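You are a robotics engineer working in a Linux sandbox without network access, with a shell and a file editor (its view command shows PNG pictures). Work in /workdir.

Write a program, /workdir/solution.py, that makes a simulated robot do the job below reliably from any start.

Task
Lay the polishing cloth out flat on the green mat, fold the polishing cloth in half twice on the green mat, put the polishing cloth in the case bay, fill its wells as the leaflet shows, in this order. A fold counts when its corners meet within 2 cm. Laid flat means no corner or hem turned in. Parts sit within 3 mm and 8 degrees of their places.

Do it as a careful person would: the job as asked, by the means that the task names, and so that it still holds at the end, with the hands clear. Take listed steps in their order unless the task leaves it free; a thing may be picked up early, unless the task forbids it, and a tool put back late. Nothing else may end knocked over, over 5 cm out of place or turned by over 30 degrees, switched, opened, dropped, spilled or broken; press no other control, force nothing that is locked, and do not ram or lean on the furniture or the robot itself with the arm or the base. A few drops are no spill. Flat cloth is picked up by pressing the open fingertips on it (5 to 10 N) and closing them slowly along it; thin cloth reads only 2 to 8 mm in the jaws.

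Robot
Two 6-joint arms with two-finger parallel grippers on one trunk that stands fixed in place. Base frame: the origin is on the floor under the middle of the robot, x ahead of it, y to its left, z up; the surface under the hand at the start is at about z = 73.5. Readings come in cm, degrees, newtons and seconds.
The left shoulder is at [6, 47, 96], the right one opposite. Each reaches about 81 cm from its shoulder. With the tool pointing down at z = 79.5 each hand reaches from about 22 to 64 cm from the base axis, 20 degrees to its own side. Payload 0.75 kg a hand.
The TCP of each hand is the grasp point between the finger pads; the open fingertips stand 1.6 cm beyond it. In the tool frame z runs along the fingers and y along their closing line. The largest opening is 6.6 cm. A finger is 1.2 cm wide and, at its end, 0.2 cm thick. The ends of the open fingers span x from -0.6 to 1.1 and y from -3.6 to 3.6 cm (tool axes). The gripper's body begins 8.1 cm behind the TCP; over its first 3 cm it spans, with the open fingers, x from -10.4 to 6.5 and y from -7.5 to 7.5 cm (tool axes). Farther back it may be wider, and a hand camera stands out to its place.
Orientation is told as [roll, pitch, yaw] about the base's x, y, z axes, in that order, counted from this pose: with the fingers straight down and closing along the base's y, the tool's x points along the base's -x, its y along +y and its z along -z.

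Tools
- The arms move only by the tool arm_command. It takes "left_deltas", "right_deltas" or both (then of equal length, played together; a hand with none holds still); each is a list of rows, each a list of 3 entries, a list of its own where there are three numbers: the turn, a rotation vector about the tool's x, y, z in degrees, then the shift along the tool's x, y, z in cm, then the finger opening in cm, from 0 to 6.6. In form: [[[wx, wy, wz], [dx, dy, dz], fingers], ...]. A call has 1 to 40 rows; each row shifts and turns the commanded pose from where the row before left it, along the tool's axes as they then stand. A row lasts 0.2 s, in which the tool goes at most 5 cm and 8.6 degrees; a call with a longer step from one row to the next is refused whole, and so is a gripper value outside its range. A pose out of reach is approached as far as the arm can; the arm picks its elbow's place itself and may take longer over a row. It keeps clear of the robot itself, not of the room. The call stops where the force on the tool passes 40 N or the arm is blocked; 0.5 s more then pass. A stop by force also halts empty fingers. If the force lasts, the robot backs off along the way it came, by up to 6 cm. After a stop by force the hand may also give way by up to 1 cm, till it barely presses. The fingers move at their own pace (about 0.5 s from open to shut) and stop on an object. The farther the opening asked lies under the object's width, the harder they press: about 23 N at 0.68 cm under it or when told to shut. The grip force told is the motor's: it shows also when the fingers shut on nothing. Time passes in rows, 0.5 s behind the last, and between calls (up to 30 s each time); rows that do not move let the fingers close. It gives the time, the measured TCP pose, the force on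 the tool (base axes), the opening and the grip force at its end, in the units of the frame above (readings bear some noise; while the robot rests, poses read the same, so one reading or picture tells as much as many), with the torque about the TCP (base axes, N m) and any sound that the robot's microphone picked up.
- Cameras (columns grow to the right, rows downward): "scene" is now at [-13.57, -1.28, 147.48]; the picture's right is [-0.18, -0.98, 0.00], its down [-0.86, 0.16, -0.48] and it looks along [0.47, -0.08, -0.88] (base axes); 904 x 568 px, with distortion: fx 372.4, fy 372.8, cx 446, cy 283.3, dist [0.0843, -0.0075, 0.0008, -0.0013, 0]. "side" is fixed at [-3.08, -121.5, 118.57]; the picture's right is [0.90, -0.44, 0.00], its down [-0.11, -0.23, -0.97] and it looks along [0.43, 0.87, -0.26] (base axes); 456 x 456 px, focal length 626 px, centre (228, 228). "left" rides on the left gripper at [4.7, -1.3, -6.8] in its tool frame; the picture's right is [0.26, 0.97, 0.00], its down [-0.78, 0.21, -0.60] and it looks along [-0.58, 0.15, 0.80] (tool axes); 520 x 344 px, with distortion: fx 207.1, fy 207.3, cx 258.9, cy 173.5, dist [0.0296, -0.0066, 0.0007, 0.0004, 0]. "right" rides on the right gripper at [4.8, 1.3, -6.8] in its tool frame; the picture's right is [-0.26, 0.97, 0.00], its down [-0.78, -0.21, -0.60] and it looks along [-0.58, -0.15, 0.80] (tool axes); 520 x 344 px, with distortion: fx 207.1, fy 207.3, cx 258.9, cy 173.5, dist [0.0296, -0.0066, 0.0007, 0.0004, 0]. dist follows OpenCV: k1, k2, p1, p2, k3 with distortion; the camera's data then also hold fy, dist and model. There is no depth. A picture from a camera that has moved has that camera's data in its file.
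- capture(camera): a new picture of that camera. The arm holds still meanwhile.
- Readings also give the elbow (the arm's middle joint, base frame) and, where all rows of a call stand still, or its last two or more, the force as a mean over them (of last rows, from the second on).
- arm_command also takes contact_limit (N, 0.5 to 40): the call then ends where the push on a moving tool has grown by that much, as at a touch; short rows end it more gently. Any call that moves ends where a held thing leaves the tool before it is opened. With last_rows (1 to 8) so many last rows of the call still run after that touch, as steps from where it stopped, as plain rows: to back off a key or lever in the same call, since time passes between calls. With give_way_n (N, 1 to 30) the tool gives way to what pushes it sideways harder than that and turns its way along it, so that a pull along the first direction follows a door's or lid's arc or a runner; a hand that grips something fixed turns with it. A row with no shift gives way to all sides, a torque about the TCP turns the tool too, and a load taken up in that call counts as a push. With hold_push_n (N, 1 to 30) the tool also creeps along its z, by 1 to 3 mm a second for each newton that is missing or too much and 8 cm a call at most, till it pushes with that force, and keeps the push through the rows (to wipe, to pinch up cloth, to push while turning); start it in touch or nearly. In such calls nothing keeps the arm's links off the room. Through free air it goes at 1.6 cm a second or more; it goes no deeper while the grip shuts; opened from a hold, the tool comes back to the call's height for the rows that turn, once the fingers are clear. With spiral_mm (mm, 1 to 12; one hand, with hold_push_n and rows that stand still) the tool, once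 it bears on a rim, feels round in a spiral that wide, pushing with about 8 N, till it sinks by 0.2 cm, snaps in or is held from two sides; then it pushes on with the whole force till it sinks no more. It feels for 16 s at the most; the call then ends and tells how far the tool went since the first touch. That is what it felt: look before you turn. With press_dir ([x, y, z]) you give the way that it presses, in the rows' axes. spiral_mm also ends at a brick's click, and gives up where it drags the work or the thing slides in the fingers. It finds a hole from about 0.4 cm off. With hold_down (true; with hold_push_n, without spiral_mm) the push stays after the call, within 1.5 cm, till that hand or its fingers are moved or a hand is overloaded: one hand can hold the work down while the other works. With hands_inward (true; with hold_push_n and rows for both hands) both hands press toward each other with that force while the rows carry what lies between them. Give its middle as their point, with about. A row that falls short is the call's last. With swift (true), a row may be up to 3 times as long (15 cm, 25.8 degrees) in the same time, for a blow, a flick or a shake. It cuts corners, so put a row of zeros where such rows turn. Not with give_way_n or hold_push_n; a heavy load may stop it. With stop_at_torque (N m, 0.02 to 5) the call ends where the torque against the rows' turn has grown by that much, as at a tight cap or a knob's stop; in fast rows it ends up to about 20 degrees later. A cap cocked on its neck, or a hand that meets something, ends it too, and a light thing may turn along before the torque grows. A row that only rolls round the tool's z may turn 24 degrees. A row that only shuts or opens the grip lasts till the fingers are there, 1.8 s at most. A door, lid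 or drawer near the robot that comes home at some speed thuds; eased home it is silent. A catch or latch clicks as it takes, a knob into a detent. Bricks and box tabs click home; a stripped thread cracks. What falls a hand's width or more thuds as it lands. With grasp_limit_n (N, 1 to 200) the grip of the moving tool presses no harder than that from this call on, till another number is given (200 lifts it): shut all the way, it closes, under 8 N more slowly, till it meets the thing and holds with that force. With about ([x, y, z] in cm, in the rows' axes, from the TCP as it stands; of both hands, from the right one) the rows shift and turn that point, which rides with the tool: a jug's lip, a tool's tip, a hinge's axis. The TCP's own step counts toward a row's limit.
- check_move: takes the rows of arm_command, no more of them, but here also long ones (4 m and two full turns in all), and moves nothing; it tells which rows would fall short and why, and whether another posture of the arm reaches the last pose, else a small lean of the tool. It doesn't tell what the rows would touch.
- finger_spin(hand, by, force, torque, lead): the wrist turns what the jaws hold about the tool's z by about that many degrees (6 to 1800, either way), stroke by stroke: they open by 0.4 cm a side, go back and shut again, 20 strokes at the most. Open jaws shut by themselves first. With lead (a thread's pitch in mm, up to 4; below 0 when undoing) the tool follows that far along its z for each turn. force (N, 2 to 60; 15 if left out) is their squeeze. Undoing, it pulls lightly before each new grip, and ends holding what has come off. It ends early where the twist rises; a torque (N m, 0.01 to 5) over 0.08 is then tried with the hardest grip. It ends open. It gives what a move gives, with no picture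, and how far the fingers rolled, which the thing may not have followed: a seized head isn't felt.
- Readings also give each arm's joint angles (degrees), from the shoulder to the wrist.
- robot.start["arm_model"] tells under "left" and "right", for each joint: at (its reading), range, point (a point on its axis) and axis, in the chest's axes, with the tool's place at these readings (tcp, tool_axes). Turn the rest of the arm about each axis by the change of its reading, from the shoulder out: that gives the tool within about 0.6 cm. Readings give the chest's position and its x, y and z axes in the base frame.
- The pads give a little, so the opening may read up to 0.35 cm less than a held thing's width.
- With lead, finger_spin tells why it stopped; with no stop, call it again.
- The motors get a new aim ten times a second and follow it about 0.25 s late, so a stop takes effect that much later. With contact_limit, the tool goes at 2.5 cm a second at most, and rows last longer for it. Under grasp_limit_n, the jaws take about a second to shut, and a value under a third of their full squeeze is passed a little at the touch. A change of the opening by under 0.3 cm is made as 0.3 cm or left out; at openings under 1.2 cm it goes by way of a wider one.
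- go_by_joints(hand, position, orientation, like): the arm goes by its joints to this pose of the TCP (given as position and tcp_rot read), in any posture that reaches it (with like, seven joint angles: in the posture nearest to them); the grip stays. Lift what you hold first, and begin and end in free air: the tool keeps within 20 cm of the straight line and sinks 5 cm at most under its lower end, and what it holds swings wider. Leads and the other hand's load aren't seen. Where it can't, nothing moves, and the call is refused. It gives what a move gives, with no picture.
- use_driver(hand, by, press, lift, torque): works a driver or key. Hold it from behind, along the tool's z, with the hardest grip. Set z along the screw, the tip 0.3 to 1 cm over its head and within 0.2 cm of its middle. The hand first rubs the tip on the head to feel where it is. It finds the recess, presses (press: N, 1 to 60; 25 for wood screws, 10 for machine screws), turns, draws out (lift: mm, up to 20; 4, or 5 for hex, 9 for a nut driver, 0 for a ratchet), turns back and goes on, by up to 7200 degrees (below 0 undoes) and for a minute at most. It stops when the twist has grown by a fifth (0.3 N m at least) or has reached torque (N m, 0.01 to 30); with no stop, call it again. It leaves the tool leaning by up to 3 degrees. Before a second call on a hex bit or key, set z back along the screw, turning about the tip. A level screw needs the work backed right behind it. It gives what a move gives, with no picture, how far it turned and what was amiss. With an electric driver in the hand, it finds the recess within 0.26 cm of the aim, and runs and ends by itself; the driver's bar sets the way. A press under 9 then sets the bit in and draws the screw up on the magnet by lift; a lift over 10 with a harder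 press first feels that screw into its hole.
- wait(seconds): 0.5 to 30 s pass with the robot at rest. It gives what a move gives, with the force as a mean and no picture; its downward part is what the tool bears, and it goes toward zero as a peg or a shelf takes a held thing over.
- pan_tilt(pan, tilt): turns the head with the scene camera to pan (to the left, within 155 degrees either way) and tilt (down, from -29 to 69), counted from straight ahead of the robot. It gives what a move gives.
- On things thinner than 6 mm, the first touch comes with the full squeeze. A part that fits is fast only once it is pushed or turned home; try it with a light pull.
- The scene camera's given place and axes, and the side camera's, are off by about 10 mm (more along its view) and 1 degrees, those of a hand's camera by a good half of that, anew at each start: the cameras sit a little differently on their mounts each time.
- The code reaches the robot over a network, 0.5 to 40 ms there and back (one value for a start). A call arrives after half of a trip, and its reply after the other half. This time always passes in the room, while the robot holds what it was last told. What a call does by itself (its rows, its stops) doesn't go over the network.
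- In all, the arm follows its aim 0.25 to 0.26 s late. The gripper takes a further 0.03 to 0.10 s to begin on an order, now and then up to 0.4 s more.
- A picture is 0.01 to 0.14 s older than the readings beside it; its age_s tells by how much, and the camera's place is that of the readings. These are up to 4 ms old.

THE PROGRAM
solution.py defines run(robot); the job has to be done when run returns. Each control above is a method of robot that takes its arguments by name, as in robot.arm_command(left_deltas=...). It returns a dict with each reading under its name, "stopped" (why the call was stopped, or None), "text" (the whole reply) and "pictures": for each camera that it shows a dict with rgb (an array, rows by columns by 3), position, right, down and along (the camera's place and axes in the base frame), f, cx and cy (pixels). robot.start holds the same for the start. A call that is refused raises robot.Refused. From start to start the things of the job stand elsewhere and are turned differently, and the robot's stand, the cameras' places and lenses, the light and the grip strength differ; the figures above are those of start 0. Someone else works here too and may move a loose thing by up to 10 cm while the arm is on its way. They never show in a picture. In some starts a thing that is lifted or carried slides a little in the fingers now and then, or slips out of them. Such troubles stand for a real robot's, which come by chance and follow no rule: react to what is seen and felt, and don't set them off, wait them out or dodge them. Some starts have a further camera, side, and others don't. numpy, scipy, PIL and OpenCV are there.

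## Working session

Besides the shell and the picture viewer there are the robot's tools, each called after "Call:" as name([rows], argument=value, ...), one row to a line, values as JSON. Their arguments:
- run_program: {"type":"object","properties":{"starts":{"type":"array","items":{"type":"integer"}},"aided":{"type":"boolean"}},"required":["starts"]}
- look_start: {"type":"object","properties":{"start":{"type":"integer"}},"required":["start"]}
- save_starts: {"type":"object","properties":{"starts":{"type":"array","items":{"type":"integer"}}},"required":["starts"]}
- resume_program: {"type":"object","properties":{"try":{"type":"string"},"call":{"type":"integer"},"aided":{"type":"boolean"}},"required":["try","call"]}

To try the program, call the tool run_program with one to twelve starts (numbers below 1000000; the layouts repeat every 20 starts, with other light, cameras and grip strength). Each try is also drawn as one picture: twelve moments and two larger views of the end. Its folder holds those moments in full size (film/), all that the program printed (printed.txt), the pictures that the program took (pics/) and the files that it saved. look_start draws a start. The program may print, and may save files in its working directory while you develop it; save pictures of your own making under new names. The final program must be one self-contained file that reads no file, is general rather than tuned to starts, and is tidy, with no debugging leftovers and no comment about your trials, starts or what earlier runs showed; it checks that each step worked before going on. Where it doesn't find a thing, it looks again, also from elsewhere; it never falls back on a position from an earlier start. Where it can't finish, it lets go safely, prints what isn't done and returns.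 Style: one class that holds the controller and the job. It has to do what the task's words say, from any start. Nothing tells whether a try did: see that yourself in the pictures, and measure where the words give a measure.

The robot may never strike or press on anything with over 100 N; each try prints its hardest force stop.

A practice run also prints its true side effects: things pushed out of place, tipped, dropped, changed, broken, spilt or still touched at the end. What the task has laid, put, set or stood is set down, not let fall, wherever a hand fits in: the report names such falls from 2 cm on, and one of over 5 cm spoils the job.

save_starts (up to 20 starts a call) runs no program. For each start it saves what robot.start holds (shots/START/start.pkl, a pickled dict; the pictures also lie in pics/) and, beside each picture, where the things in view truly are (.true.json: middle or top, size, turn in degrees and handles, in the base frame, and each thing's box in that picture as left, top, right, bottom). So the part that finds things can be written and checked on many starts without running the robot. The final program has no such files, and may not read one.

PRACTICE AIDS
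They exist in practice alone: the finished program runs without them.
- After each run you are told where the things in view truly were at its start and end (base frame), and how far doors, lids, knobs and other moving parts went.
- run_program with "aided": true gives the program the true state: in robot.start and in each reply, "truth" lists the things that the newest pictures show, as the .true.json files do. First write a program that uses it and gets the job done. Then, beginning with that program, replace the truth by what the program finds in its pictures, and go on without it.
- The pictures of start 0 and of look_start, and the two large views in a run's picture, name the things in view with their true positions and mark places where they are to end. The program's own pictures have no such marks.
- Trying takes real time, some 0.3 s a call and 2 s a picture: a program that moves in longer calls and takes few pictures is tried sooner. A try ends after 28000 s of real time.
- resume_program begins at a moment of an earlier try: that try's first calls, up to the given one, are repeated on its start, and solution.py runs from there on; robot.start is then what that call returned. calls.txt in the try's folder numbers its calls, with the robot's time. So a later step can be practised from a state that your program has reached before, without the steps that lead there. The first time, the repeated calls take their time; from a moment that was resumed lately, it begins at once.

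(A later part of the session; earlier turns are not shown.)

```bash
cd /workdir && ls && wc -l src/*.py dev.py solution.py && cat src/00_head.py src/10_arms.py
```

```text
__pycache__
base.py
dev.py
fing.py
ident.py
kin.py
mont.py
pics
runs
shots
solution.py
src
start0
tmp
vis.py
   88 src/00_head.py
  152 src/10_arms.py
  230 src/20_cams.py
   23 src/30_cloth_sight.py
   48 src/40_cloth_hand.py
   50 dev.py
   31 solution.py
  622 total
"""Lay out and fold a polishing cloth, put it in its case and fill the case's wells.

Lengths are in cm and angles in degrees, in the robot's base frame. A pose is
(point, axes) of the middle between the fingertips, where it truly is.
"""
import re

import cv2
import numpy as np
from scipy.optimize import least_squares
from scipy.spatial.transform import Rotation

HANDS = ("left", "right")
UP = np.array([0.0, 0.0, 1.0])
TOOL_DOWN = np.diag([-1.0, 1.0, -1.0])
TIP = np.array([0.4, 0.0, 1.6])     # the fingertips, from the TCP in tool axes
UPPER_ARM, FOREARM, HAND = 30.6, 30.0, 20.0
OPEN = 6.6

TABLE_Z = 73.5
MAT_Z = 73.7
MAT = 37.0                          # side of the green mat
CLOTH = 30.0                        # side of the cloth


def vec(*values):
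    return np.array(values, float)


def norm(v):
    return np.linalg.norm(v, axis=-1)


def unit(v):
    return v / np.maximum(norm(v), 1e-9)[..., None]


def turn(rotvec):
    return Rotation.from_rotvec(rotvec, degrees=True).as_matrix()


def rotvec(matrix):
    return Rotation.from_matrix(matrix).as_rotvec(degrees=True)


def heading(v):
    return np.degrees(np.arctan2(v[1], v[0]))


def toward(angle):
    return vec(np.cos(np.radians(angle)), np.sin(np.radians(angle)), 0)


def wrap(angle, period=360.0):
    return (angle + period / 2) % period - period / 2


def at_height(point, z):
    return vec(point[0], point[1], z)


def tool_axes(yaw, lean=0.0):
    """Fingers down, leaning forward along yaw, closing level and across it."""
    return turn(UP * yaw) @ turn(vec(0, -lean, 0)) @ TOOL_DOWN


class Job:
    """The controller and the job."""

    def __init__(self, robot):
        self.robot = robot
        self.reading = robot.start
        self.shoulder = {h: np.add(robot.start["arm_model"][h]["point"][1], robot.start["chest position"])
                         for h in HANDS}
        self.command = {h: self.read_tcp(h) for h in HANDS}
        self.opening = {h: OPEN for h in HANDS}
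        self.arm_errors = {h: [] for h in HANDS}
        self.told_mount, self.mount = {}, {}
        for h in HANDS:
            camera = self.camera_of(robot.start["pictures"][h])
            point, axes = self.command[h]
            self.told_mount[h] = (axes.T @ (camera["at"] - point) - TIP, axes.T @ camera["axes"])
            self.mount[h] = self.told_mount[h]
        self.gains = {name: np.ones(3) for name in HANDS + ("scene",)}
        self.head_error = np.zeros(6)
        self.mat, self.mat_axes = None, np.eye(3)
        self.done = []

    # ------------------------------------------------------------------ arms

    def read_tcp(self, hand):
        angles = self.reading[hand + "_tcp_rot"]
        axes = Rotation.from_euler("xyz", angles, degrees=True).as_matrix() @ TOOL_DOWN
        return np.array(self.reading[hand + "_position"], float), axes

    def arm_plane(self, hand, point, axes):
        """The turn into the arm's upright plane, and a key for how near two postures are."""
        wrist = point - HAND * axes[:, 2]
        return turn(UP * heading(wrist - self.shoulder[hand])), np.r_[point, wrist]

    def arm_error(self, hand, point, axes):
        """Shift and turn from a read pose to the true one, smoothed over all sightings."""
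        if not self.arm_errors[hand]:
            return np.zeros(3), np.eye(3)
        plane, key = self.arm_plane(hand, point, axes)
        keys, errors = (np.array(column) for column in zip(*self.arm_errors[hand][-40:]))

        def likeness(a):
            return 4 + np.exp(-(norm(a - keys) / 45) ** 2)

        error = likeness(key) @ np.linalg.solve(likeness(keys[:, None]) + 0.15 * np.eye(len(keys)), errors)
        return plane @ error[:3], turn(plane @ error[3:])

    def note_arm_error(self, hand, read, true):
        plane, key = self.arm_plane(hand, *read)
        error = np.r_[plane.T @ (true[0] - read[0]), plane.T @ rotvec(true[1] @ read[1].T)]
        self.arm_errors[hand].append((key, error))

    def true_pose(self, hand, point, axes):
        shift, rotation = self.arm_error(hand, point, axes)
        return point + shift, rotation @ axes

    def tcp_for(self, hand, point, axes):
        shift, rotation = self.arm_error(hand, point, axes)
        axes = rotation.T @ axes
        return point - shift - axes @ TIP, axes

    def pose(self, hand):
        """Where the fingertips are."""
        point, axes = self.read_tcp(hand)
        return self.true_pose(hand, point + axes @ TIP, axes)

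    def aim(self, hand):
        """Where the fingertips are told to be."""
        point, axes = self.command[hand]
        return self.true_pose(hand, point + axes @ TIP, axes)

    def reaches(self, hand, point, axes, margin=0.8):
        tcp, axes = self.tcp_for(hand, point, axes)
        wrist = tcp - HAND * axes[:, 2] - self.shoulder[hand]
        span, out = norm(wrist), norm(wrist[:2])
        if not 16 < span < UPPER_ARM + FOREARM - margin:
            return False
        rise = np.arctan2(out, wrist[2]) - np.arccos((UPPER_ARM ** 2 + span ** 2 - FOREARM ** 2)
                                                     / (2 * UPPER_ARM * span))
        elbow = UPPER_ARM * (toward(heading(wrist)) * np.sin(rise) + UP * np.cos(rise))
        bend = np.degrees(np.arccos(np.clip(unit(wrist - elbow) @ axes[:, 2], -1, 1)))
        return np.degrees(rise) < 81.3 - 2 * margin and 12 < bend < 120

    def bearing(self, hand, point):
        return heading(point - self.shoulder[hand])

    def leaning(self, hand, point, yaw=None, least=0, most=84):
        """Tool axes with this yaw that lean away from the shoulder no more than the reach needs."""
        out = self.bearing(hand, point)
        for lean in range(least, most + 1, 2):
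            axes = turn(toward(out - 90) * lean) @ tool_axes(out if yaw is None else yaw)
            if self.reaches(hand, point, axes):
                return axes
        return None

    def route(self, ways, step=4.0):
        """Rows of TCP poses through the waypoints; each is {hand: (point, axes, opening)}."""
        now = {h: self.command[h] + (self.opening[h],) for way in ways for h in way}
        rows = {h: [] for h in now}
        for way in ways:
            goal = dict(now)
            for h, (point, axes, opening) in way.items():
                pose = now[h][:2] if point is None else self.tcp_for(h, point, axes)
                goal[h] = pose + (now[h][2] if opening is None else opening,)
            turns = {h: rotvec(now[h][1].T @ goal[h][1]) for h in now}
            count = max(max(norm(goal[h][0] - now[h][0]) / step, norm(turns[h]) / 8.3) for h in now)
            count = max(1, int(np.ceil(count)))
            for h in now:
                rows[h] += [(now[h][0] + (goal[h][0] - now[h][0]) * f, now[h][1] @ turn(turns[h] * f), goal[h][2])
                            for f in np.arange(1, count + 1) / count]
            now = goal
        return rows

    def play(self, rows, **options):
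        """Send the rows; False if the robot stopped on the way."""
        for first in range(0, len(next(iter(rows.values()))), 40):
            passed, deltas = {}, {}
            for h in rows:
                passed[h] = [self.command[h] + (self.opening[h],)] + rows[h][first:first + 40]
                deltas[h + "_deltas"] = [[rotvec(a[1].T @ b[1]).tolist(), (a[1].T @ (b[0] - a[0])).tolist(),
                                          float(b[2])] for a, b in zip(passed[h], passed[h][1:])]
            self.reading = self.robot.arm_command(**deltas, **options)
            stop = self.reading["stopped"]
            for h in rows:
                point, axes, self.opening[h] = passed[h][-1]
                self.command[h] = (point, axes)
                if stop:
                    self.resume_after_stop(h, passed[h], stop)
            if stop:
                return False
        return True

    def resume_after_stop(self, hand, passed, stop):
        """After a stop the command lies on the rows' line, as far as the tool got."""
        found = re.search(r"row (\d+)", stop)
        row = min(int(found.group(1)), len(passed) - 1) if found else len(passed) - 1
        self.opening[hand] = passed[row][2]
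        point, axes = self.read_tcp(hand)
        best = np.inf
        for a, b in zip(passed[:row], passed[1:row + 1]):
            for f in np.linspace(0, 1, 11):
                pose = (a[0] + (b[0] - a[0]) * f, a[1] @ turn(rotvec(a[1].T @ b[1]) * f))
                miss = norm(pose[0] - point) + 0.05 * norm(rotvec(pose[1].T @ axes))
                if miss < best:
                    best, self.command[hand] = miss, pose
        if best > 2.5:
            self.command[hand] = (point, self.command[hand][1])

    def move(self, hand, point, axes=None, opening=None, step=4.0, rest=0, **options):
        axes = self.aim(hand)[1] if axes is None else axes
        ways = [{hand: (point, axes, opening)}] + [{hand: (None, None, None)}] * rest
        return self.play(self.route(ways, step), **options)

    def grip(self, openings, **options):
        """Work the fingers through {hand: openings} with the arms still."""
        count = max(len(o) for o in openings.values())
        return self.play({h: [self.command[h] + (o[min(i, len(o) - 1)],) for i in range(count)]
                          for h, o in openings.items()}, **options)

    def parking(self, hand):
        side = np.sign(self.shoulder[hand][1])
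        return self.shoulder[hand] + vec(18, 0, 8), tool_axes(-10 * side), OPEN

    def park(self, *hands):
        """Raise the hands, then draw them back beside the shoulders."""
        rise, home = {}, {}
        for h in hands or HANDS:
            point, axes = self.aim(h)
            home[h] = self.parking(h)
            if point[2] < TABLE_Z + 16:
                point = at_height(point, TABLE_Z + 16)
                rise[h] = (point, axes, None)
        self.play(self.route(([rise] if rise else []) + [home], 4.8))
```

```bash
cd /workdir && cat src/20_cams.py src/30_cloth_sight.py src/40_cloth_hand.py
```

```text
    # --------------------------------------------------------------- cameras

    @staticmethod
    def camera_of(picture):
        u, _, v = np.linalg.svd(np.array([picture["right"], picture["down"], picture["along"]], float).T)
        lens = np.array([[picture["f"], 0, picture["cx"]], [0, picture.get("fy", picture["f"]), picture["cy"]],
                         [0, 0, 1.0]])
        return {"at": np.array(picture["position"], float), "axes": u @ v, "lens": lens,
                "dist": np.array(picture.get("dist", np.zeros(5)), float),
                "rgb": np.asarray(picture["rgb"], np.float32)}

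    @staticmethod
    def moved(camera, change):
        return dict(camera, at=camera["at"] + change[:3], axes=turn(change[3:6]) @ camera["axes"])

    @staticmethod
    def project(camera, points):
        local = (points - camera["at"]) @ camera["axes"]
        depth = np.maximum(local[..., 2], 1e-3)
        x, y = local[..., 0] / depth, local[..., 1] / depth
        k1, k2, p1, p2 = camera["dist"][:4]
        r2 = np.minimum(x * x + y * y, 4)
        scale = 1 + k1 * r2 + k2 * r2 * r2
        plane = np.stack([x * scale + 2 * p1 * x * y + p2 * (r2 + 2 * x * x),
                          y * scale + 2 * p2 * x * y + p1 * (r2 + 2 * y * y)], -1)
        return plane * np.diag(camera["lens"])[:2] + camera["lens"][:2, 2]

    @staticmethod
    def on_plane(camera, pixels, z):
        flat = cv2.undistortPoints(np.array(pixels, float).reshape(-1, 1, 2), camera["lens"], camera["dist"])
        rays = np.c_[flat[:, 0], np.ones(len(flat))] @ camera["axes"].T
        return camera["at"] + rays * ((z - camera["at"][2]) / rays[:, 2])[:, None]

    @staticmethod
    def sample(image, pixels):
        pixels = np.clip(pixels, -9, 9999).astype(np.float32)
        return cv2.remap(image, pixels[..., 0], pixels[..., 1], cv2.INTER_LINEAR, borderValue=0)

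    @staticmethod
    def chroma(rgb):
        """Log ratios of red and of blue to green."""
        log = np.log(rgb + 4)
        return log[..., 0] - log[..., 1], log[..., 2] - log[..., 1]

    def look(self, name):
        """A new picture with the best known pose of its camera."""
        camera = self.camera_of(self.robot.capture(camera=name)["pictures"][name])
        camera["rgb"] *= self.gains[name].astype(np.float32)
        camera["name"] = name
        if name == "scene":
            return self.moved(camera, self.head_error)
        offset, axes = self.told_mount[name]
        tool = camera["axes"] @ axes.T
        camera["read"] = (camera["at"] - tool @ offset, tool)
        return self.mounted(camera, self.true_pose(name, *camera["read"]))

    def mounted(self, camera, pose):
        offset, axes = self.mount[camera["name"]]
        return dict(camera, at=pose[0] + pose[1] @ offset, axes=pose[1] @ axes)

    def pose_behind(self, camera):
        """The pose of the hand that carries this camera."""
        offset, axes = self.mount[camera["name"]]
        tool = camera["axes"] @ axes.T
        return camera["at"] - tool @ offset, tool

    def edge_hits(self, camera, points, outward, width, strength):
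        """Search across model edges, width pixels to each side.

        strength(inside, outside) rates the colours on both sides of a place.
        Gives the best pixels, the edges' normals in the picture and the ratings.
        """
        pixels = self.project(camera, points)
        normals = unit(self.project(camera, points + outward * 1e-2) - pixels)
        steps = np.arange(-width - 2, width + 2.01, 0.25)
        lines = pixels[:, None] + normals[:, None] * steps[None, :, None]
        colours = self.sample(cv2.GaussianBlur(camera["rgb"], (0, 0), 0.7), lines)
        rating = strength(colours[:, :-16], colours[:, 16:]) * (colours.sum(-1).min(1) > 0)[:, None]
        peak = rating * np.abs(colours[:, 11:-5] - colours[:, 5:-11]).sum(-1)
        rows, best = np.arange(len(points)), peak.argmax(1)
        return lines[rows, best + 8], normals, rating[rows, best]

    def fit_camera(self, camera, edges, widths, spread):
        """Correct a camera's pose on known edges: a list of (points, along, outward, strength).

        Gives the change, and for each point whether it was seen in its place.
        """
        points, along = (np.concatenate([edge[i] for edge in edges]) for i in (0, 1))
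        change, seen = np.zeros(6), np.zeros(len(points), bool)
        for width in widths:
            guess = self.moved(camera, change)
            found = [self.edge_hits(guess, p, out, width, strength) for p, _, out, strength in edges]
            hits, _, rating = (np.concatenate(column) for column in zip(*found))
            good = rating > 0
            if good.sum() < 12:
                return change, np.zeros(len(points), bool)
            tangent = unit(self.project(guess, points + along * 1e-2) - self.project(guess, points))
            across = tangent[:, ::-1] * vec(1, -1)

            def misses(x):
                return ((self.project(self.moved(camera, x), points) - hits) * across).sum(1)

            for scale in (width / 3, width / 8):
                change = least_squares(lambda x: np.r_[misses(x)[good] / max(scale, 0.5), x / spread / 2], change,
                                       loss="cauchy", max_nfev=12).x
            seen = good & (np.abs(misses(change)) < 1.2)
        return change, seen

    # ----------------------------------------------------------- calibration

    @staticmethod
    def finger_edges(opening):
        """Points on the fingertips' outline as the hand's camera sees it, with tangents and normals."""
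        points, along, outward = [], [], []
        for side in (1, -1):
            front, back = vec(0.486, opening / 2, 0), vec(-0.486, opening / 2 - 0.01, -0.02)
            rim = front + vec(0, 0.19, 0)
            for a, b, out in ((front, back, vec(0, -1, 0)), (rim, rim + vec(0.62, 1.27, -3), vec(1, 0, 0.2)),
                              (back, back + vec(-1.09, 0.31, -3), vec(-0.3, -1, 0))):
                mirror = vec(1, side, 1)
                points += [(a + (b - a) * f) * mirror for f in np.linspace(0.15, 0.85, 8)]
                along += [(b - a) * mirror] * 8
                outward += [out * mirror] * 8
        return np.array(points), np.array(along), np.array(outward)

    def calibrate_mount(self, camera):
        """Find where a hand's camera sits from its view of the open fingers."""
        hand = camera["name"]
        view = dict(camera, at=self.told_mount[hand][0], axes=self.told_mount[hand][1])
        points, along, outward = self.finger_edges(self.reading[hand + "_opening"])
        normals = unit(self.project(view, points + outward * 1e-2) - self.project(view, points))
        light = cv2.GaussianBlur(np.log(view["rgb"][..., 1] + 25), (0, 0), 2)
        axis = np.arange(-2.2, 2.21, 0.17)
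        shifts = np.stack(np.meshgrid(axis, axis, axis), -1).reshape(-1, 3)
        pixels = self.project(view, points[None] - shifts[:, None])
        contrast = self.sample(light, pixels + 3 * normals) - self.sample(light, pixels - 3 * normals)
        view["at"] = view["at"] + shifts[np.clip(contrast, 0, 0.6).mean(1).argmax()]

        def brighter(inside, outside):
            return 1.0 * (outside[..., 1] > 1.25 * inside[..., 1] + 4)

        change, seen = self.fit_camera(view, [(points, along, outward, brighter)], (6, 3, 2),
                                       vec(1, 1, 1, 0.2, 0.2, 0.2))
        if seen.mean() < 0.7:
            return False
        view = self.moved(view, change)
        self.mount[hand] = (view["at"], view["axes"])
        return True

    def on_mat(self, x, y, z=MAT_Z):
        return at_height(self.mat + self.mat_axes @ vec(x, y, 0), z)

    def mat_edges(self):
        def green_to_wood(inside, outside):
            red, blue = self.chroma(outside)
            return 1.0 * ((self.chroma(inside)[0] < -0.22) & (inside[..., 1] > 35) & (red > -0.14) & (red < 0.26)
                          & (blue < -0.06) & (outside[..., 0] > 1.35 * inside[..., 0]))

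        edges = []
        for angle in (0, 90, 180, 270):
            out, along = self.mat_axes @ toward(angle), self.mat_axes @ toward(angle + 90)
            points = self.mat + out * MAT / 2 + along * np.linspace(-17.5, 17.5, 30)[:, None]
            edges.append((points, np.tile(along, (30, 1)), np.tile(out, (30, 1)), green_to_wood))
        return edges

    def fit_to_mat(self, camera, widths, spread):
        """The change that puts the camera right by the mat's edges, or None if too few show."""
        change, seen = self.fit_camera(camera, self.mat_edges(), widths, spread)
        sides = np.sort(seen.reshape(4, -1).sum(1))
        return change if sides[1] >= 7 and sides.sum() >= 45 else None

    def balance_colours(self, camera):
        """Set a camera's gains so that the mat has its known colour."""
        grid = np.array([[self.on_mat(x, y) for x in range(-16, 17, 2)] for y in range(-16, 17, 2)])
        colours = self.sample(camera["rgb"], self.project(camera, grid)).reshape(-1, 3)
        colours = colours[(self.chroma(colours)[0] < -0.25) & (colours[:, 1] > 55)]
        if len(colours) > 30:
            gains = vec(71, 114, 94) / np.median(colours, 0)
            self.gains[camera["name"]] = self.gains[camera["name"]] * gains / gains[1]

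    def find_mat(self, camera):
        red, _ = self.chroma(cv2.GaussianBlur(camera["rgb"], (0, 0), 1.2))
        green = (red < -0.27) & (camera["rgb"][..., 1] > camera["rgb"][..., 2]) & (camera["rgb"][..., 1] > 45)
        green = cv2.morphologyEx(green.astype(np.uint8), cv2.MORPH_OPEN, np.ones((3, 3), np.uint8))
        outlines = cv2.findContours(green, cv2.RETR_EXTERNAL, cv2.CHAIN_APPROX_NONE)[0]
        for outline in sorted(outlines, key=cv2.contourArea, reverse=True)[:3]:
            points = self.on_plane(camera, outline[:, 0], MAT_Z)[:, :2].astype(np.float32)
            centre, size, angle = cv2.minAreaRect(points)
            if max(abs(s - MAT) for s in size) < 4:
                self.mat, self.mat_axes = at_height(centre, MAT_Z), turn(UP * wrap(angle, 90))
                return True
        return False

    def calibrate_head(self):
        """Find the mat and set the scene camera right by it."""
        for pan, tilt in ((0, 48), (15, 44), (-15, 52)):
            self.reading = self.robot.pan_tilt(pan=pan, tilt=tilt)
            camera = self.look("scene")
            if self.find_mat(camera):
                change = self.fit_to_mat(camera, (6, 3, 2), vec(1, 1, 1, 0.7, 0.7, 1.5))
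                if change is not None:
                    self.head_error = change
                    self.balance_colours(self.moved(camera, change))
                    return True
        return False

    def calibrate_arm(self, hand):
        """Look at the mat from two places to learn the camera's mount and the arm's error."""
        side = np.sign(self.shoulder[hand][1])
        mounted = False
        for x, y, z, yaw in ((-12, 9, 25, -30), (3, 15, 25, -90), (-13, 12, 20, -60), (-8, 14, 30, -45)):
            point = self.on_mat(x, y * side, TABLE_Z + z)
            axes = self.leaning(hand, point, yaw * side)
            if axes is None:
                continue
            self.move(hand, point, axes, OPEN, 4.8, rest=2)
            camera = self.look(hand)
            mounted = mounted or self.calibrate_mount(camera)
            camera = self.mounted(camera, self.true_pose(hand, *camera["read"]))
            change = self.fit_to_mat(camera, (26, 12, 5, 2), vec(1, 1, 0.7, 3, 3, 3)) if mounted else None
            if change is not None:
                camera = self.moved(camera, change)
                self.note_arm_error(hand, camera["read"], self.pose_behind(camera))
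                if len(self.arm_errors[hand]) == 1:
                    self.balance_colours(camera)
                else:
                    break
        self.park(hand)
        return bool(self.arm_errors[hand])

    # ------------------------------------------------------ seeing the cloth

    def cloth_outline(self, camera, z=MAT_Z + 0.1):
        """The outline of the cloth as seen from above: points 0.2 apart, anticlockwise; or None."""
        x, y = np.meshgrid(np.arange(-30, 32, 0.125), np.arange(-21, 52, 0.125))
        ground = np.stack([x, y, np.full_like(x, z - MAT_Z)], -1) @ self.mat_axes.T + self.mat
        rgb = cv2.GaussianBlur(self.sample(camera["rgb"], self.project(camera, ground)), (0, 0), 1)
        red, blue = self.chroma(rgb)
        over_mat = np.maximum(abs(x), abs(y)) < MAT / 2 - 0.6
        mask = np.where(over_mat, (red > 0.06) & (rgb[..., 0] > 45), (red > 0.29) & (red - blue > 0.62))
        mask = cv2.morphologyEx(mask.astype(np.uint8), cv2.MORPH_CLOSE, np.ones((5, 5), np.uint8))
        outlines = cv2.findContours(mask, cv2.RETR_EXTERNAL, cv2.CHAIN_APPROX_NONE)[0]
        outline = max(outlines, key=cv2.contourArea, default=None)
        if outline is None or cv2.contourArea(outline) < 60 / 0.125 ** 2:
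            return None
        if cv2.contourArea(outline, oriented=True) < 0:
            outline = outline[::-1]
        points = ground[outline[:, 0, 1], outline[:, 0, 0]]
        points = sum(np.roll(points, shift, 0) for shift in (-2, -1, 0, 1, 2)) / 5
        length = np.r_[0, np.cumsum(norm(np.roll(points, -1, 0) - points))]
        stations = np.arange(0, length[-1], 0.2)
        return np.stack([np.interp(stations, length[:-1], points[:, i]) for i in range(3)], -1)

    # ----------------------------------------------------- handling the cloth

    def pinch_axes(self, hand, point, yaw, play=0):
        """Axes to pinch at a point with the fingers' line across yaw, give or take play; or None."""
        out = self.bearing(hand, point)
        options = []
        for change in range(-play, play + 1, 5):
            angle = out + wrap(yaw + change - out, 180)
            for lean in range(0, 41, 2):
                if self.reaches(hand, at_height(point, point[2] - 1.5), tool_axes(angle, lean), 0.3):
                    options.append((lean + 0.5 * abs(change), angle, lean))
                    break
        return tool_axes(*min(options)[1:]) if options else None

    def pinch(self, spots, width=3.0, force=8.0):
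        """Press the open fingertips on the cloth at {hand: (point, axes)} and close them along it."""
        def hover(height):
            return {h: (point + UP * height, axes, width) for h, (point, axes) in spots.items()}

        still = {h: (None, None, None) for h in spots}
        self.play(self.route([hover(9), hover(4)], 4.5))
        self.play(self.route([hover(2), still], 1.5))
        free = {h: self.reading[h + "_ft_force"][2] for h in spots}
        aims = {h: self.aim(h)[0] + (point - self.pose(h)[0]) - UP * 0.3 for h, (point, _) in spots.items()}
        for h in spots: self.show(h, 'hover')
        for _ in range(5):
            self.play(self.route([{h: (aims[h], spots[h][1], None) for h in spots}], 0.8))
            for h in spots: self.show(h, 'press')
            missing = {h: force - (self.reading[h + "_ft_force"][2] - free[h]) for h in spots}
            if max(missing.values()) < 2:
                break
            for h in spots:
                aims[h] = aims[h] - UP * np.clip(missing[h] / 12, 0, 0.6) * (missing[h] >= 2)
        self.grip({h: list(np.arange(width - 0.4, 0.6, -0.4)) + [0, 0] for h in spots})
        for h in spots: self.show(h, 'closed')
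        self.play(self.route([{h: (point + UP * 2.5, axes, None) for h, (point, axes) in spots.items()}], 1.2))
        for h in spots: self.show(h, 'lifted')
        return all(self.holds_cloth(h) for h in spots)

    def holds_cloth(self, hand):
        return self.opening[hand] == 0 and self.reading[hand + "_opening"] > 0.06

    def let_go(self, hands, width=2.5):
        """Open the fingers and lift them off the cloth."""
        self.grip({h: [width / 2, width, width] for h in hands})
        poses = {h: self.aim(h) for h in hands}
        self.play(self.route([{h: (p + UP * 5, axes, None) for h, (p, axes) in poses.items()}], 1.7))
```

```bash
cd /workdir && cat dev.py solution.py mont.py; ls runs/007_start0 runs/007_start0/pics runs/007_start0/film; cat runs/007_start1/printed.txt
```

```text
import glob,sys,time,pickle
_src=''.join(open(f).read() for f in sorted(glob.glob('/workdir/src/[0-9]*.py')))
exec(compile(_src,'/workdir/tmp/all.py','exec'))
try: open('/workdir/tmp/all.py','w').write(_src)
except OSError: pass
np.set_printoptions(precision=2,suppress=True,linewidth=200)
def rpy(R): return Rotation.from_matrix(R@TOOL_DOWN).as_euler('xyz',degrees=True)
class Spy:
    """Robot wrapper that keeps the truth and prints stops."""
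    def __init__(s,robot):
        s.r=robot; s.start=robot.start; s.Refused=robot.Refused; s.truth=robot.start.get('truth'); s.n=0; s.clock=0
    def __getattr__(s,name):
        def call(**kw):
            r=getattr(s.r,name)(**kw); s.n+=1; s.clock=r.get('clock',s.clock)
            if name=='capture' and 'truth' in r: s.truth=r['truth']
            if r.get('stopped'): print(f'  [{s.n}] STOP',r['stopped'][:160])
            for k in r:
                if 'short' in k or 'sound' in k or 'heard' in k or 'note' in k: print(f'  [{s.n}]',k,':',str(r[k])[:200])
            return r
        return call
class Dev(Job):
    def __init__(s,robot):
        super().__init__(Spy(robot)); s.k=0
    def thing(s,name):
        for t in s.robot.truth or []:
            if t['name']==name: return t
    def show(s,h,tag=''):
        r=s.reading; p,R=s.pose(h); a,B=s.aim(h)
        print(f"[{s.robot.n}] {tag} t={r['clock']} {h} aim {a} {rpy(B).round()} off {p-a} F {r[h+'_ft_force']} op {r[h+'_opening']} gf {r[h+'_grip_force']}")
    def offset(s):
        t=s.thing('green mat'); return s.mat-np.array(t['top']) if t else np.zeros(3)
    def corners(s):
        t=s.thing('polishing cloth'); return t and np.array(t['own_corners'])+s.offset()
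    def topview(s,cam,x0=-26,x1=24,y0=-44,y1=46,res=0.125,z=73.8):
        X=np.stack(np.meshgrid(np.arange(x1,x0,-res)+s.mat[0],np.arange(y1,y0,-res)+s.mat[1],[z],indexing='ij'),-1)[:,:,0]
        im=np.clip(s.sample(cam['rgb'],s.project(cam,X)),0,255).astype(np.uint8)[...,::-1].copy()
        return im,lambda p:(int((s.mat[1]+y1-p[1])/res),int((s.mat[0]+x1-p[0])/res))
    def snap(s,tag,cam=None,marks=()):
        cam=cam or s.look('scene'); im,px=s.topview(cam); c=s.corners(); t=s.thing('polishing cloth')
        if c is not None:
            for i,p in enumerate(c): cv2.circle(im,px(p),2,(255,0,0),-1); cv2.putText(im,str(i),px(p),0,.5,(255,255,255))
            print(f'[{s.robot.n}] SNAP {s.k} {tag} t={s.robot.clock}',(c-s.mat).round(1).tolist(),'top',t['top_z'],'open',t['lies_open'])
        for p in marks: cv2.circle(im,px(p),4,(0,255,255),1)
        cv2.putText(im,f'{s.k} {tag}',(3,16),0,.6,(0,255,255),2); cv2.imwrite(f'top_{s.k:02d}.png',im)
        pickle.dump((tag,dict(cam,rgb=np.clip(cam['rgb'],0,255).astype(np.uint8)),s.mat,s.mat_axes,c,t),open(f'snap_{s.k:02d}.pkl','wb')); s.k+=1
        return cam
    def setup(s):
        s.park(); assert s.calibrate_head()
        for h in HANDS: assert s.calibrate_arm(h); print(h,s.mount[h][0]-s.told_mount[h][0],[e for _,e in s.arm_errors[h]])
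        print('mat',s.mat,rotvec(s.mat_axes),'offset',s.offset(),'head',s.head_error,s.gains)
import sys; sys.path.insert(0,'/workdir')
from dev import *
def spot(s,cam,c,inset=2.2):
    o=s.cloth_outline(cam); i=norm(o[:,:2]-c[:2]).argmin()
    if norm(o[i,:2]-c[:2])>2.5: print('corner not on outline'); d=unit(o.mean(0)-c)*vec(1,1,0); return at_height(c+d*inset,73.7),heading(d)
    d=unit(unit(o[(i+18)%len(o)]-o[i])+unit(o[i-18]-o[i])); return at_height(c+d*inset,73.7 if abs(c[1]-s.mat[1])<18.5 else 73.5),heading(d)
def run(robot):
    s=Dev(robot); s.setup()
    cam=s.snap('start'); c=s.corners()
    p,yaw=spot(s,cam,c[2]); R=s.pinch_axes('left',p,yaw,30)
    ok=s.pinch({'left':(p,R)}); s.look('left')
    if not ok: return
    q=s.on_mat(-13,0,75.5); q[1]=np.clip(s.mat[1]-8,0,6)
    y0=rpy(R)[2]; y1=y0+wrap(heading(p-q)-yaw)*0.7
    s.play(s.route([{'left':(at_height(p,78),R,None)},{'left':(at_height(q,78),s.leaning('left',q,y1),None)},{'left':(at_height(q,74.2),s.leaning('left',q,y1),None)}],2.5))
    s.let_go(['left']); s.park('left')
    cam=s.snap('dragged'); c=s.corners()
    pr,yr=spot(s,cam,c[2]); pl,yl=spot(s,cam,c[3])
    Rr=s.pinch_axes('right',pr,yr,60); Rl=s.pinch_axes('left',pl,yl,60)
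    ok=s.pinch({'left':(pl,Rl),'right':(pr,Rr)})
    if not ok: return
    cy=np.clip(4,s.mat[1]-2.5,s.mat[1]+2.5); w=13.2
    def both(x,z,w=w,least=0):
        out={}
        for h,sg in(('left',1),('right',-1)):
            p=vec(s.mat[0]+x,cy+sg*w,z); out[h]=(p,s.leaning(h,p,-45*sg,least),None)
        return out
    s.play(s.route([{'left':(pl+UP*10,Rl,None),'right':(pr+UP*10,Rr,None)},both(-5,106,11,30),both(-5,106,w,30)],3)); s.show('left'); s.show('right')
    s.snap('hang'); s.look('side')
    s.play(s.route([both(11,106,w,40),both(11,103,w,40),both(-15,76,w),both(-15,74.3,w)],2.5)); s.show('left'); s.show('right')
    s.let_go(HANDS); s.park(); s.snap('laid')
import sys,cv2,numpy as np
def mont(files,cols,scale,out):
    ims=[]
    for f in files:
        im=cv2.imread(f) if isinstance(f,str) else f
        im=cv2.resize(im,None,fx=scale,fy=scale,interpolation=cv2.INTER_CUBIC if scale>1 else cv2.INTER_AREA)
        if isinstance(f,str): cv2.putText(im,f.split('/')[-1][:-4],(3,14),0,.5,(0,255,255),1)
        ims.append(im)
    H=max(i.shape[0] for i in ims);W=max(i.shape[1] for i in ims)
    rows=(len(ims)+cols-1)//cols
    M=np.zeros((rows*H,cols*W,3),np.uint8)
    for k,im in enumerate(ims): M[k//cols*H:k//cols*H+im.shape[0],k%cols*W:k%cols*W+im.shape[1]]=im
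    cv2.imwrite(out,M)
if __name__=='__main__':
    mont(sys.argv[3:],int(sys.argv[1]),float(sys.argv[2]),'tmp/m.png')
runs/007_start0:
calls.txt
film
film.png
pics
printed.txt
snap_00.pkl
snap_01.pkl
solution.py
top_00.png
top_01.png

runs/007_start0/film:
00_0s.png
01_4s.png
02_9s.png
03_15s.png
04_22s.png
05_22s.png
06_34s.png
07_40s.png
08_45s.png
09_51s.png
10_59s.png
11_61s.png

runs/007_start0/pics:
000_left.json
000_left.png
000_right.json
000_right.png
000_scene.json
000_scene.png
000_side.json
000_side.png
003_scene.json
003_scene.png
005_left.json
005_left.png
008_left.json
008_left.png
012_right.json
012_right.png
014_right.json
014_right.png
016_right.json
016_right.png
019_scene.json
019_scene.png
027_left.json
027_left.png
033_scene.json
033_scene.png
left [-0.84  0.35  0.76] [array([ 0.56,  0.75,  0.09, -1.04,  0.25,  1.72]), array([ 0.88,  0.46,  0.1 , -0.84,  0.07,  1.58])]
right [-0.94  0.01  0.64] [array([ 0.43, -0.49,  0.17, -0.22,  0.23,  1.8 ]), array([ 0.43, -0.6 ,  0.12,  0.41,  0.25,  1.77])]
mat [51.83 16.16 73.7 ] [ 0.    0.   -0.59] offset [0.83 0.16 0.  ] head [ 0.41  0.43  0.33 -0.22  0.3  -0.09] {'left': array([1.03, 1.  , 0.95]), 'right': array([1.04, 1.  , 0.96]), 'scene': array([1.07, 1.  , 0.94])}
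[16] SNAP 0 start t=21.9 [[11.3, 31.9, 0.4], [3.1, 28.9, -0.1], [-5.3, 17.3, 0.5], [17.7, 25.2, -0.1]] top 78.9 open 0.32
[18] hover t=25.6 left aim [48.67 33.99 75.7 ] [ 0.  0. 14.] off [ 0.03 -0.1   0.25] F [-4.1, 2.0, 3.3] op 3.0 gf 0.1
[19] press t=26.9 left aim [48.64 34.09 73.15] [ 0.  0. 14.] off [ 0.17 -0.25  0.72] F [-5.9, 2.4, 10.2] op 2.97 gf 0.1
[20] closed t=33.8 left aim [48.64 34.09 73.15] [ 0.  0. 14.] off [ 0.32 -0.23  0.75] F [-3.8, 2.1, 10.6] op 0.03 gf 2.8
  [21] STOP stopped in row 3 (left hand): the held thing left the tool; the commanded pose is now the measured one
[21] lifted t=35.5 left aim [48.66 34.02 75.39] [ 0.  0. 14.] off [-0.14 -0.06  0.04] F [4.1, -0.2, -1.1] op 0.0 gf 0.0
```

```bash
cd /workdir && for s in 0 1 2 7; do echo == $s; tail -n +4 runs/007_start$s/printed.txt | cut -c1-200; done; python3 mont.py 3 0.7 runs/007_start0/top_00.png runs/007_start0/top_01.png runs/007_start1/top_00.png runs/007_start2/top_00.png runs/007_start2/top_01.png runs/007_start7/top_00.png; cat runs/007_start0/calls.txt | cut -c1-220 | sed -n 18,45p
```

```text
== 0
[16] SNAP 0 start t=21.8 [[4.9, 39.3, -1.7], [-2.5, 33.7, -0.1], [-8.5, 24.1, -0.1], [11.6, 29.6, -0.1]] top 78.7 open 0.27
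[18] hover t=25.5 left aim [47.11 31.   75.5 ] [ 0. -0. 11.] off [ 0.28 -0.17  0.36] F [-0.7, 0.7, 3.9] op 3.01 gf 0.0
[19] press t=26.9 left aim [46.83 31.17 72.84] [ 0. -0. 11.] off [ 0.54 -0.36  0.88] F [1.6, 0.0, 10.3] op 3.02 gf 0.3
[20] closed t=33.6 left aim [46.83 31.17 72.84] [ 0. -0. 11.] off [ 0.54 -0.31  0.84] F [-1.4, 2.3, 10.0] op 0.26 gf 7.8
[21] lifted t=34.7 left aim [47.11 31.   76.  ] [ 0. -0. 11.] off [-0.56  0.11 -0.89] F [-1.3, 1.1, -6.1] op 0.26 gf 7.2
[27] SNAP 1 dragged t=44.6 [[-4.5, 25.5, -0.1], [-9.5, 20.3, -0.1], [-13.8, -7.6, 1.3], [6.6, 12.5, 0.1]] top 77.4 open 0.44
[29] hover t=49.2 left aim [57.86 18.94 75.7 ] [ 0. -0.  1.] off [ 0.3  -0.22  0.48] F [2.7, -0.6, 4.1] op 3.04 gf 0.1
[29] hover t=49.2 right aim [40.29  1.03 75.7 ] [ 0.  0. 72.] off [0.44 0.03 0.37] F [1.5, 1.2, 4.2] op 3.01 gf 0.0
[30] press t=51.2 left aim [57.55 19.15 72.92] [ 0. -0.  1.] off [ 0.53 -0.35  1.02] F [10.2, -4.9, 9.7] op 2.96 gf 0.1
[30] press t=51.2 right aim [39.84  1.   73.03] [ 0.  0. 72.] off [0.8  0.06 0.93] F [1.4, 0.4, 7.7] op 3.01 gf 0.0
[31] press t=51.9 left aim [57.55 19.15 72.72] [ 0. -0.  1.] off [ 0.53 -0.36  1.21] F [8.2, -4.1, 12.1] op 2.98 gf 0.3
[31] press t=51.9 right aim [39.84  1.   72.66] [ 0.  0. 72.] off [0.81 0.07 1.31] F [-2.2, -5.3, 12.1] op 3.01 gf 0.2
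[32] closed t=58.8 left aim [57.55 19.15 72.72] [ 0. -0.  1.] off [ 0.71 -0.21  1.2 ] F [-0.1, 0.6, 10.2] op 0.11 gf 1.9
[32] closed t=58.8 right aim [39.84  1.   72.66] [ 0.  0. 72.] off [0.04 0.61 1.3 ] F [-2.7, -0.8, 13.3] op 0.24 gf 22.7
  [33] STOP stopped in row 3 (left hand): the held thing left the tool; the commanded pose is now the measured one
[33] lifted t=60.5 left aim [57.72 19.03 74.69] [ 0. -0.  1.] off [-0.27  0.14 -0.02] F [11.8, -6.5, -0.8] op 0.02 gf 0.0
[33] lifted t=60.5 right aim [40.07  1.02 74.43] [ 0.  0. 72.] off [-0.2  -0.43  0.05] F [3.0, 4.2, -0.5] op 0.22 gf 22.9
== 1
[16] SNAP 0 start t=21.9 [[11.3, 31.9, 0.4], [3.1, 28.9, -0.1], [-5.3, 17.3, 0.5], [17.7, 25.2, -0.1]] top 78.9 open 0.32
[18] hover t=25.6 left aim [48.67 33.99 75.7 ] [ 0.  0. 14.] off [ 0.03 -0.1   0.25] F [-4.1, 2.0, 3.3] op 3.0 gf 0.1
[19] press t=26.9 left aim [48.64 34.09 73.15] [ 0.  0. 14.] off [ 0.17 -0.25  0.72] F [-5.9, 2.4, 10.2] op 2.97 gf 0.1
[20] closed t=33.8 left aim [48.64 34.09 73.15] [ 0.  0. 14.] off [ 0.32 -0.23  0.75] F [-3.8, 2.1, 10.6] op 0.03 gf 2.8
  [21] STOP stopped in row 3 (left hand): the held thing left the tool; the commanded pose is now the measured one
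[21] lifted t=35.5 left aim [48.66 34.02 75.39] [ 0.  0. 14.] off [-0.14 -0.06  0.04] F [4.1, -0.2, -1.1] op 0.0 gf 0.0
== 2
[14] SNAP 0 start t=20.0 [[-6.5, 40.6, -9.0], [-4.0, 34.5, -0.1], [-3.7, 20.7, -0.1], [6.9, 35.0, 0.1]] top 78.7 open 0.24
[16] hover t=23.7 left aim [42.3  32.72 75.5 ] [-0.  0. 41.] off [ 0.44 -0.45  0.49] F [1.7, 0.7, 3.3] op 3.01 gf 0.1
[17] press t=25.6 left aim [41.86 33.17 72.71] [-0.  0. 41.] off [ 0.56 -0.8   1.07] F [-0.1, -1.3, 17.0] op 2.98 gf 0.7
[18] closed t=27.5 left aim [41.86 33.17 72.71] [-0.  0. 41.] off [ 0.66 -0.72  1.05] F [-3.6, 0.1, 13.4] op 0.25 gf 20.3
[19] lifted t=28.6 left aim [42.3  32.72 76.  ] [-0.  0. 41.] off [-0.59  0.04 -0.72] F [-0.4, 1.2, -5.9] op 0.22 gf 20.5
[25] SNAP 1 dragged t=38.3 [[-7.5, 26.2, -0.1], [-9.4, 18.8, 0.1], [-14.3, -9.5, 1.9], [0.9, 3.9, 0.6]] top 77.2 open 0.37
[27] hover t=43.1 left aim [43.07 14.85 75.7 ] [ -0.   0. -10.] off [ 0.45 -0.07  0.49] F [-0.5, 2.5, 3.9] op 3.04 gf 0.0
[27] hover t=43.1 right aim [31.01  3.08 75.7 ] [-0. -0. 64.] off [0.48 0.12 0.38] F [0.6, -0.7, 2.9] op 3.01 gf 0.1
[28] press t=44.4 left aim [42.62 14.91 72.9 ] [ -0.   0. -10.] off [ 0.68 -0.18  1.  ] F [4.1, -2.1, 11.0] op 3.04 gf 0.5
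[28] press t=44.4 right aim [30.53  2.96 73.03] [-0. -0. 64.] off [0.8  0.05 0.82] F [5.1, 6.7, 8.4] op 2.98 gf 0.1
[29] press t=45.2 left aim [42.62 14.91 72.9 ] [ -0.   0. -10.] off [ 0.68 -0.18  1.  ] F [3.5, -1.4, 11.4] op 3.04 gf 0.4
[29] press t=45.2 right aim [30.53  2.96 72.82] [-0. -0. 64.] off [0.8  0.05 1.03] F [5.9, 8.8, 10.8] op 2.98 gf 0.1
  [30] STOP stopped in row 3 (left hand): the held thing left the tool; the commanded pose is now the measured one
[30] closed t=47.0 left aim [42.62 14.91 72.9 ] [ -0.   0. -10.] off [ 0.7  -0.11  1.06] F [-1.3, -0.5, 1.7] op 1.8 gf 0.0
[30] closed t=47.0 right aim [30.53  2.96 72.82] [-0. -0. 64.] off [0.28 0.31 1.02] F [5.7, 12.1, 0.4] op 1.83 gf 0.1
[31] lifted t=48.6 left aim [43.07 14.85 76.2 ] [ -0.   0. -10.] off [0.09 0.12 0.08] F [-1.5, 1.1, -4.7] op 1.86 gf 0.1
[31] lifted t=48.6 right aim [31.01  3.08 76.2 ] [-0. -0. 64.] off [-0.34 -0.19 -0.27] F [-0.6, 0.1, -5.4] op 1.83 gf 0.1
== 7
[14] SNAP 0 start t=19.8 [[-2.1, 32.4, 1.0], [-9.2, 28.7, -0.1], [-14.7, 18.6, 0.1], [4.6, 25.6, -0.1]] top 78.9 open 0.25
[16] hover t=24.0 left aim [41.09 15.   75.49] [ 0.  0. 12.] off [ 0.3  -0.31  0.53] F [-1.1, 2.6, 2.7] op 3.0 gf 0.0
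[17] press t=25.3 left aim [40.79 15.3  72.67] [ 0.  0. 12.] off [ 0.49 -0.52  1.24] F [0.1, 0.3, 12.5] op 2.95 gf 0.0
[18] closed t=32.2 left aim [40.79 15.3  72.67] [ 0.  0. 12.] off [ 0.53 -0.95  1.29] F [-1.9, 0.3, 10.2] op 0.0 gf 3.0
  [19] STOP stopped in row 3 (left hand): the held thing left the tool; the commanded pose is now the measured one
[19] lifted t=33.8 left aim [41.02 15.07 75.22] [ 0.  0. 12.] off [-0.35  0.13 -0.  ] F [3.2, -2.0, -0.2] op 0.0 gf 0.0
18 25.5 s arm_command
19 26.9 s arm_command
20 33.6 s arm_command
21 34.7 s arm_command
22 34.8 s capture
23 38.5 s arm_command
24 40.0 s arm_command
25 41.1 s arm_command
26 44.6 s arm_command
27 44.6 s capture
28 48.1 s arm_command
29 49.2 s arm_command
30 51.2 s arm_command
31 51.9 s arm_command
32 58.8 s arm_command
33 60.5 s arm_command
```

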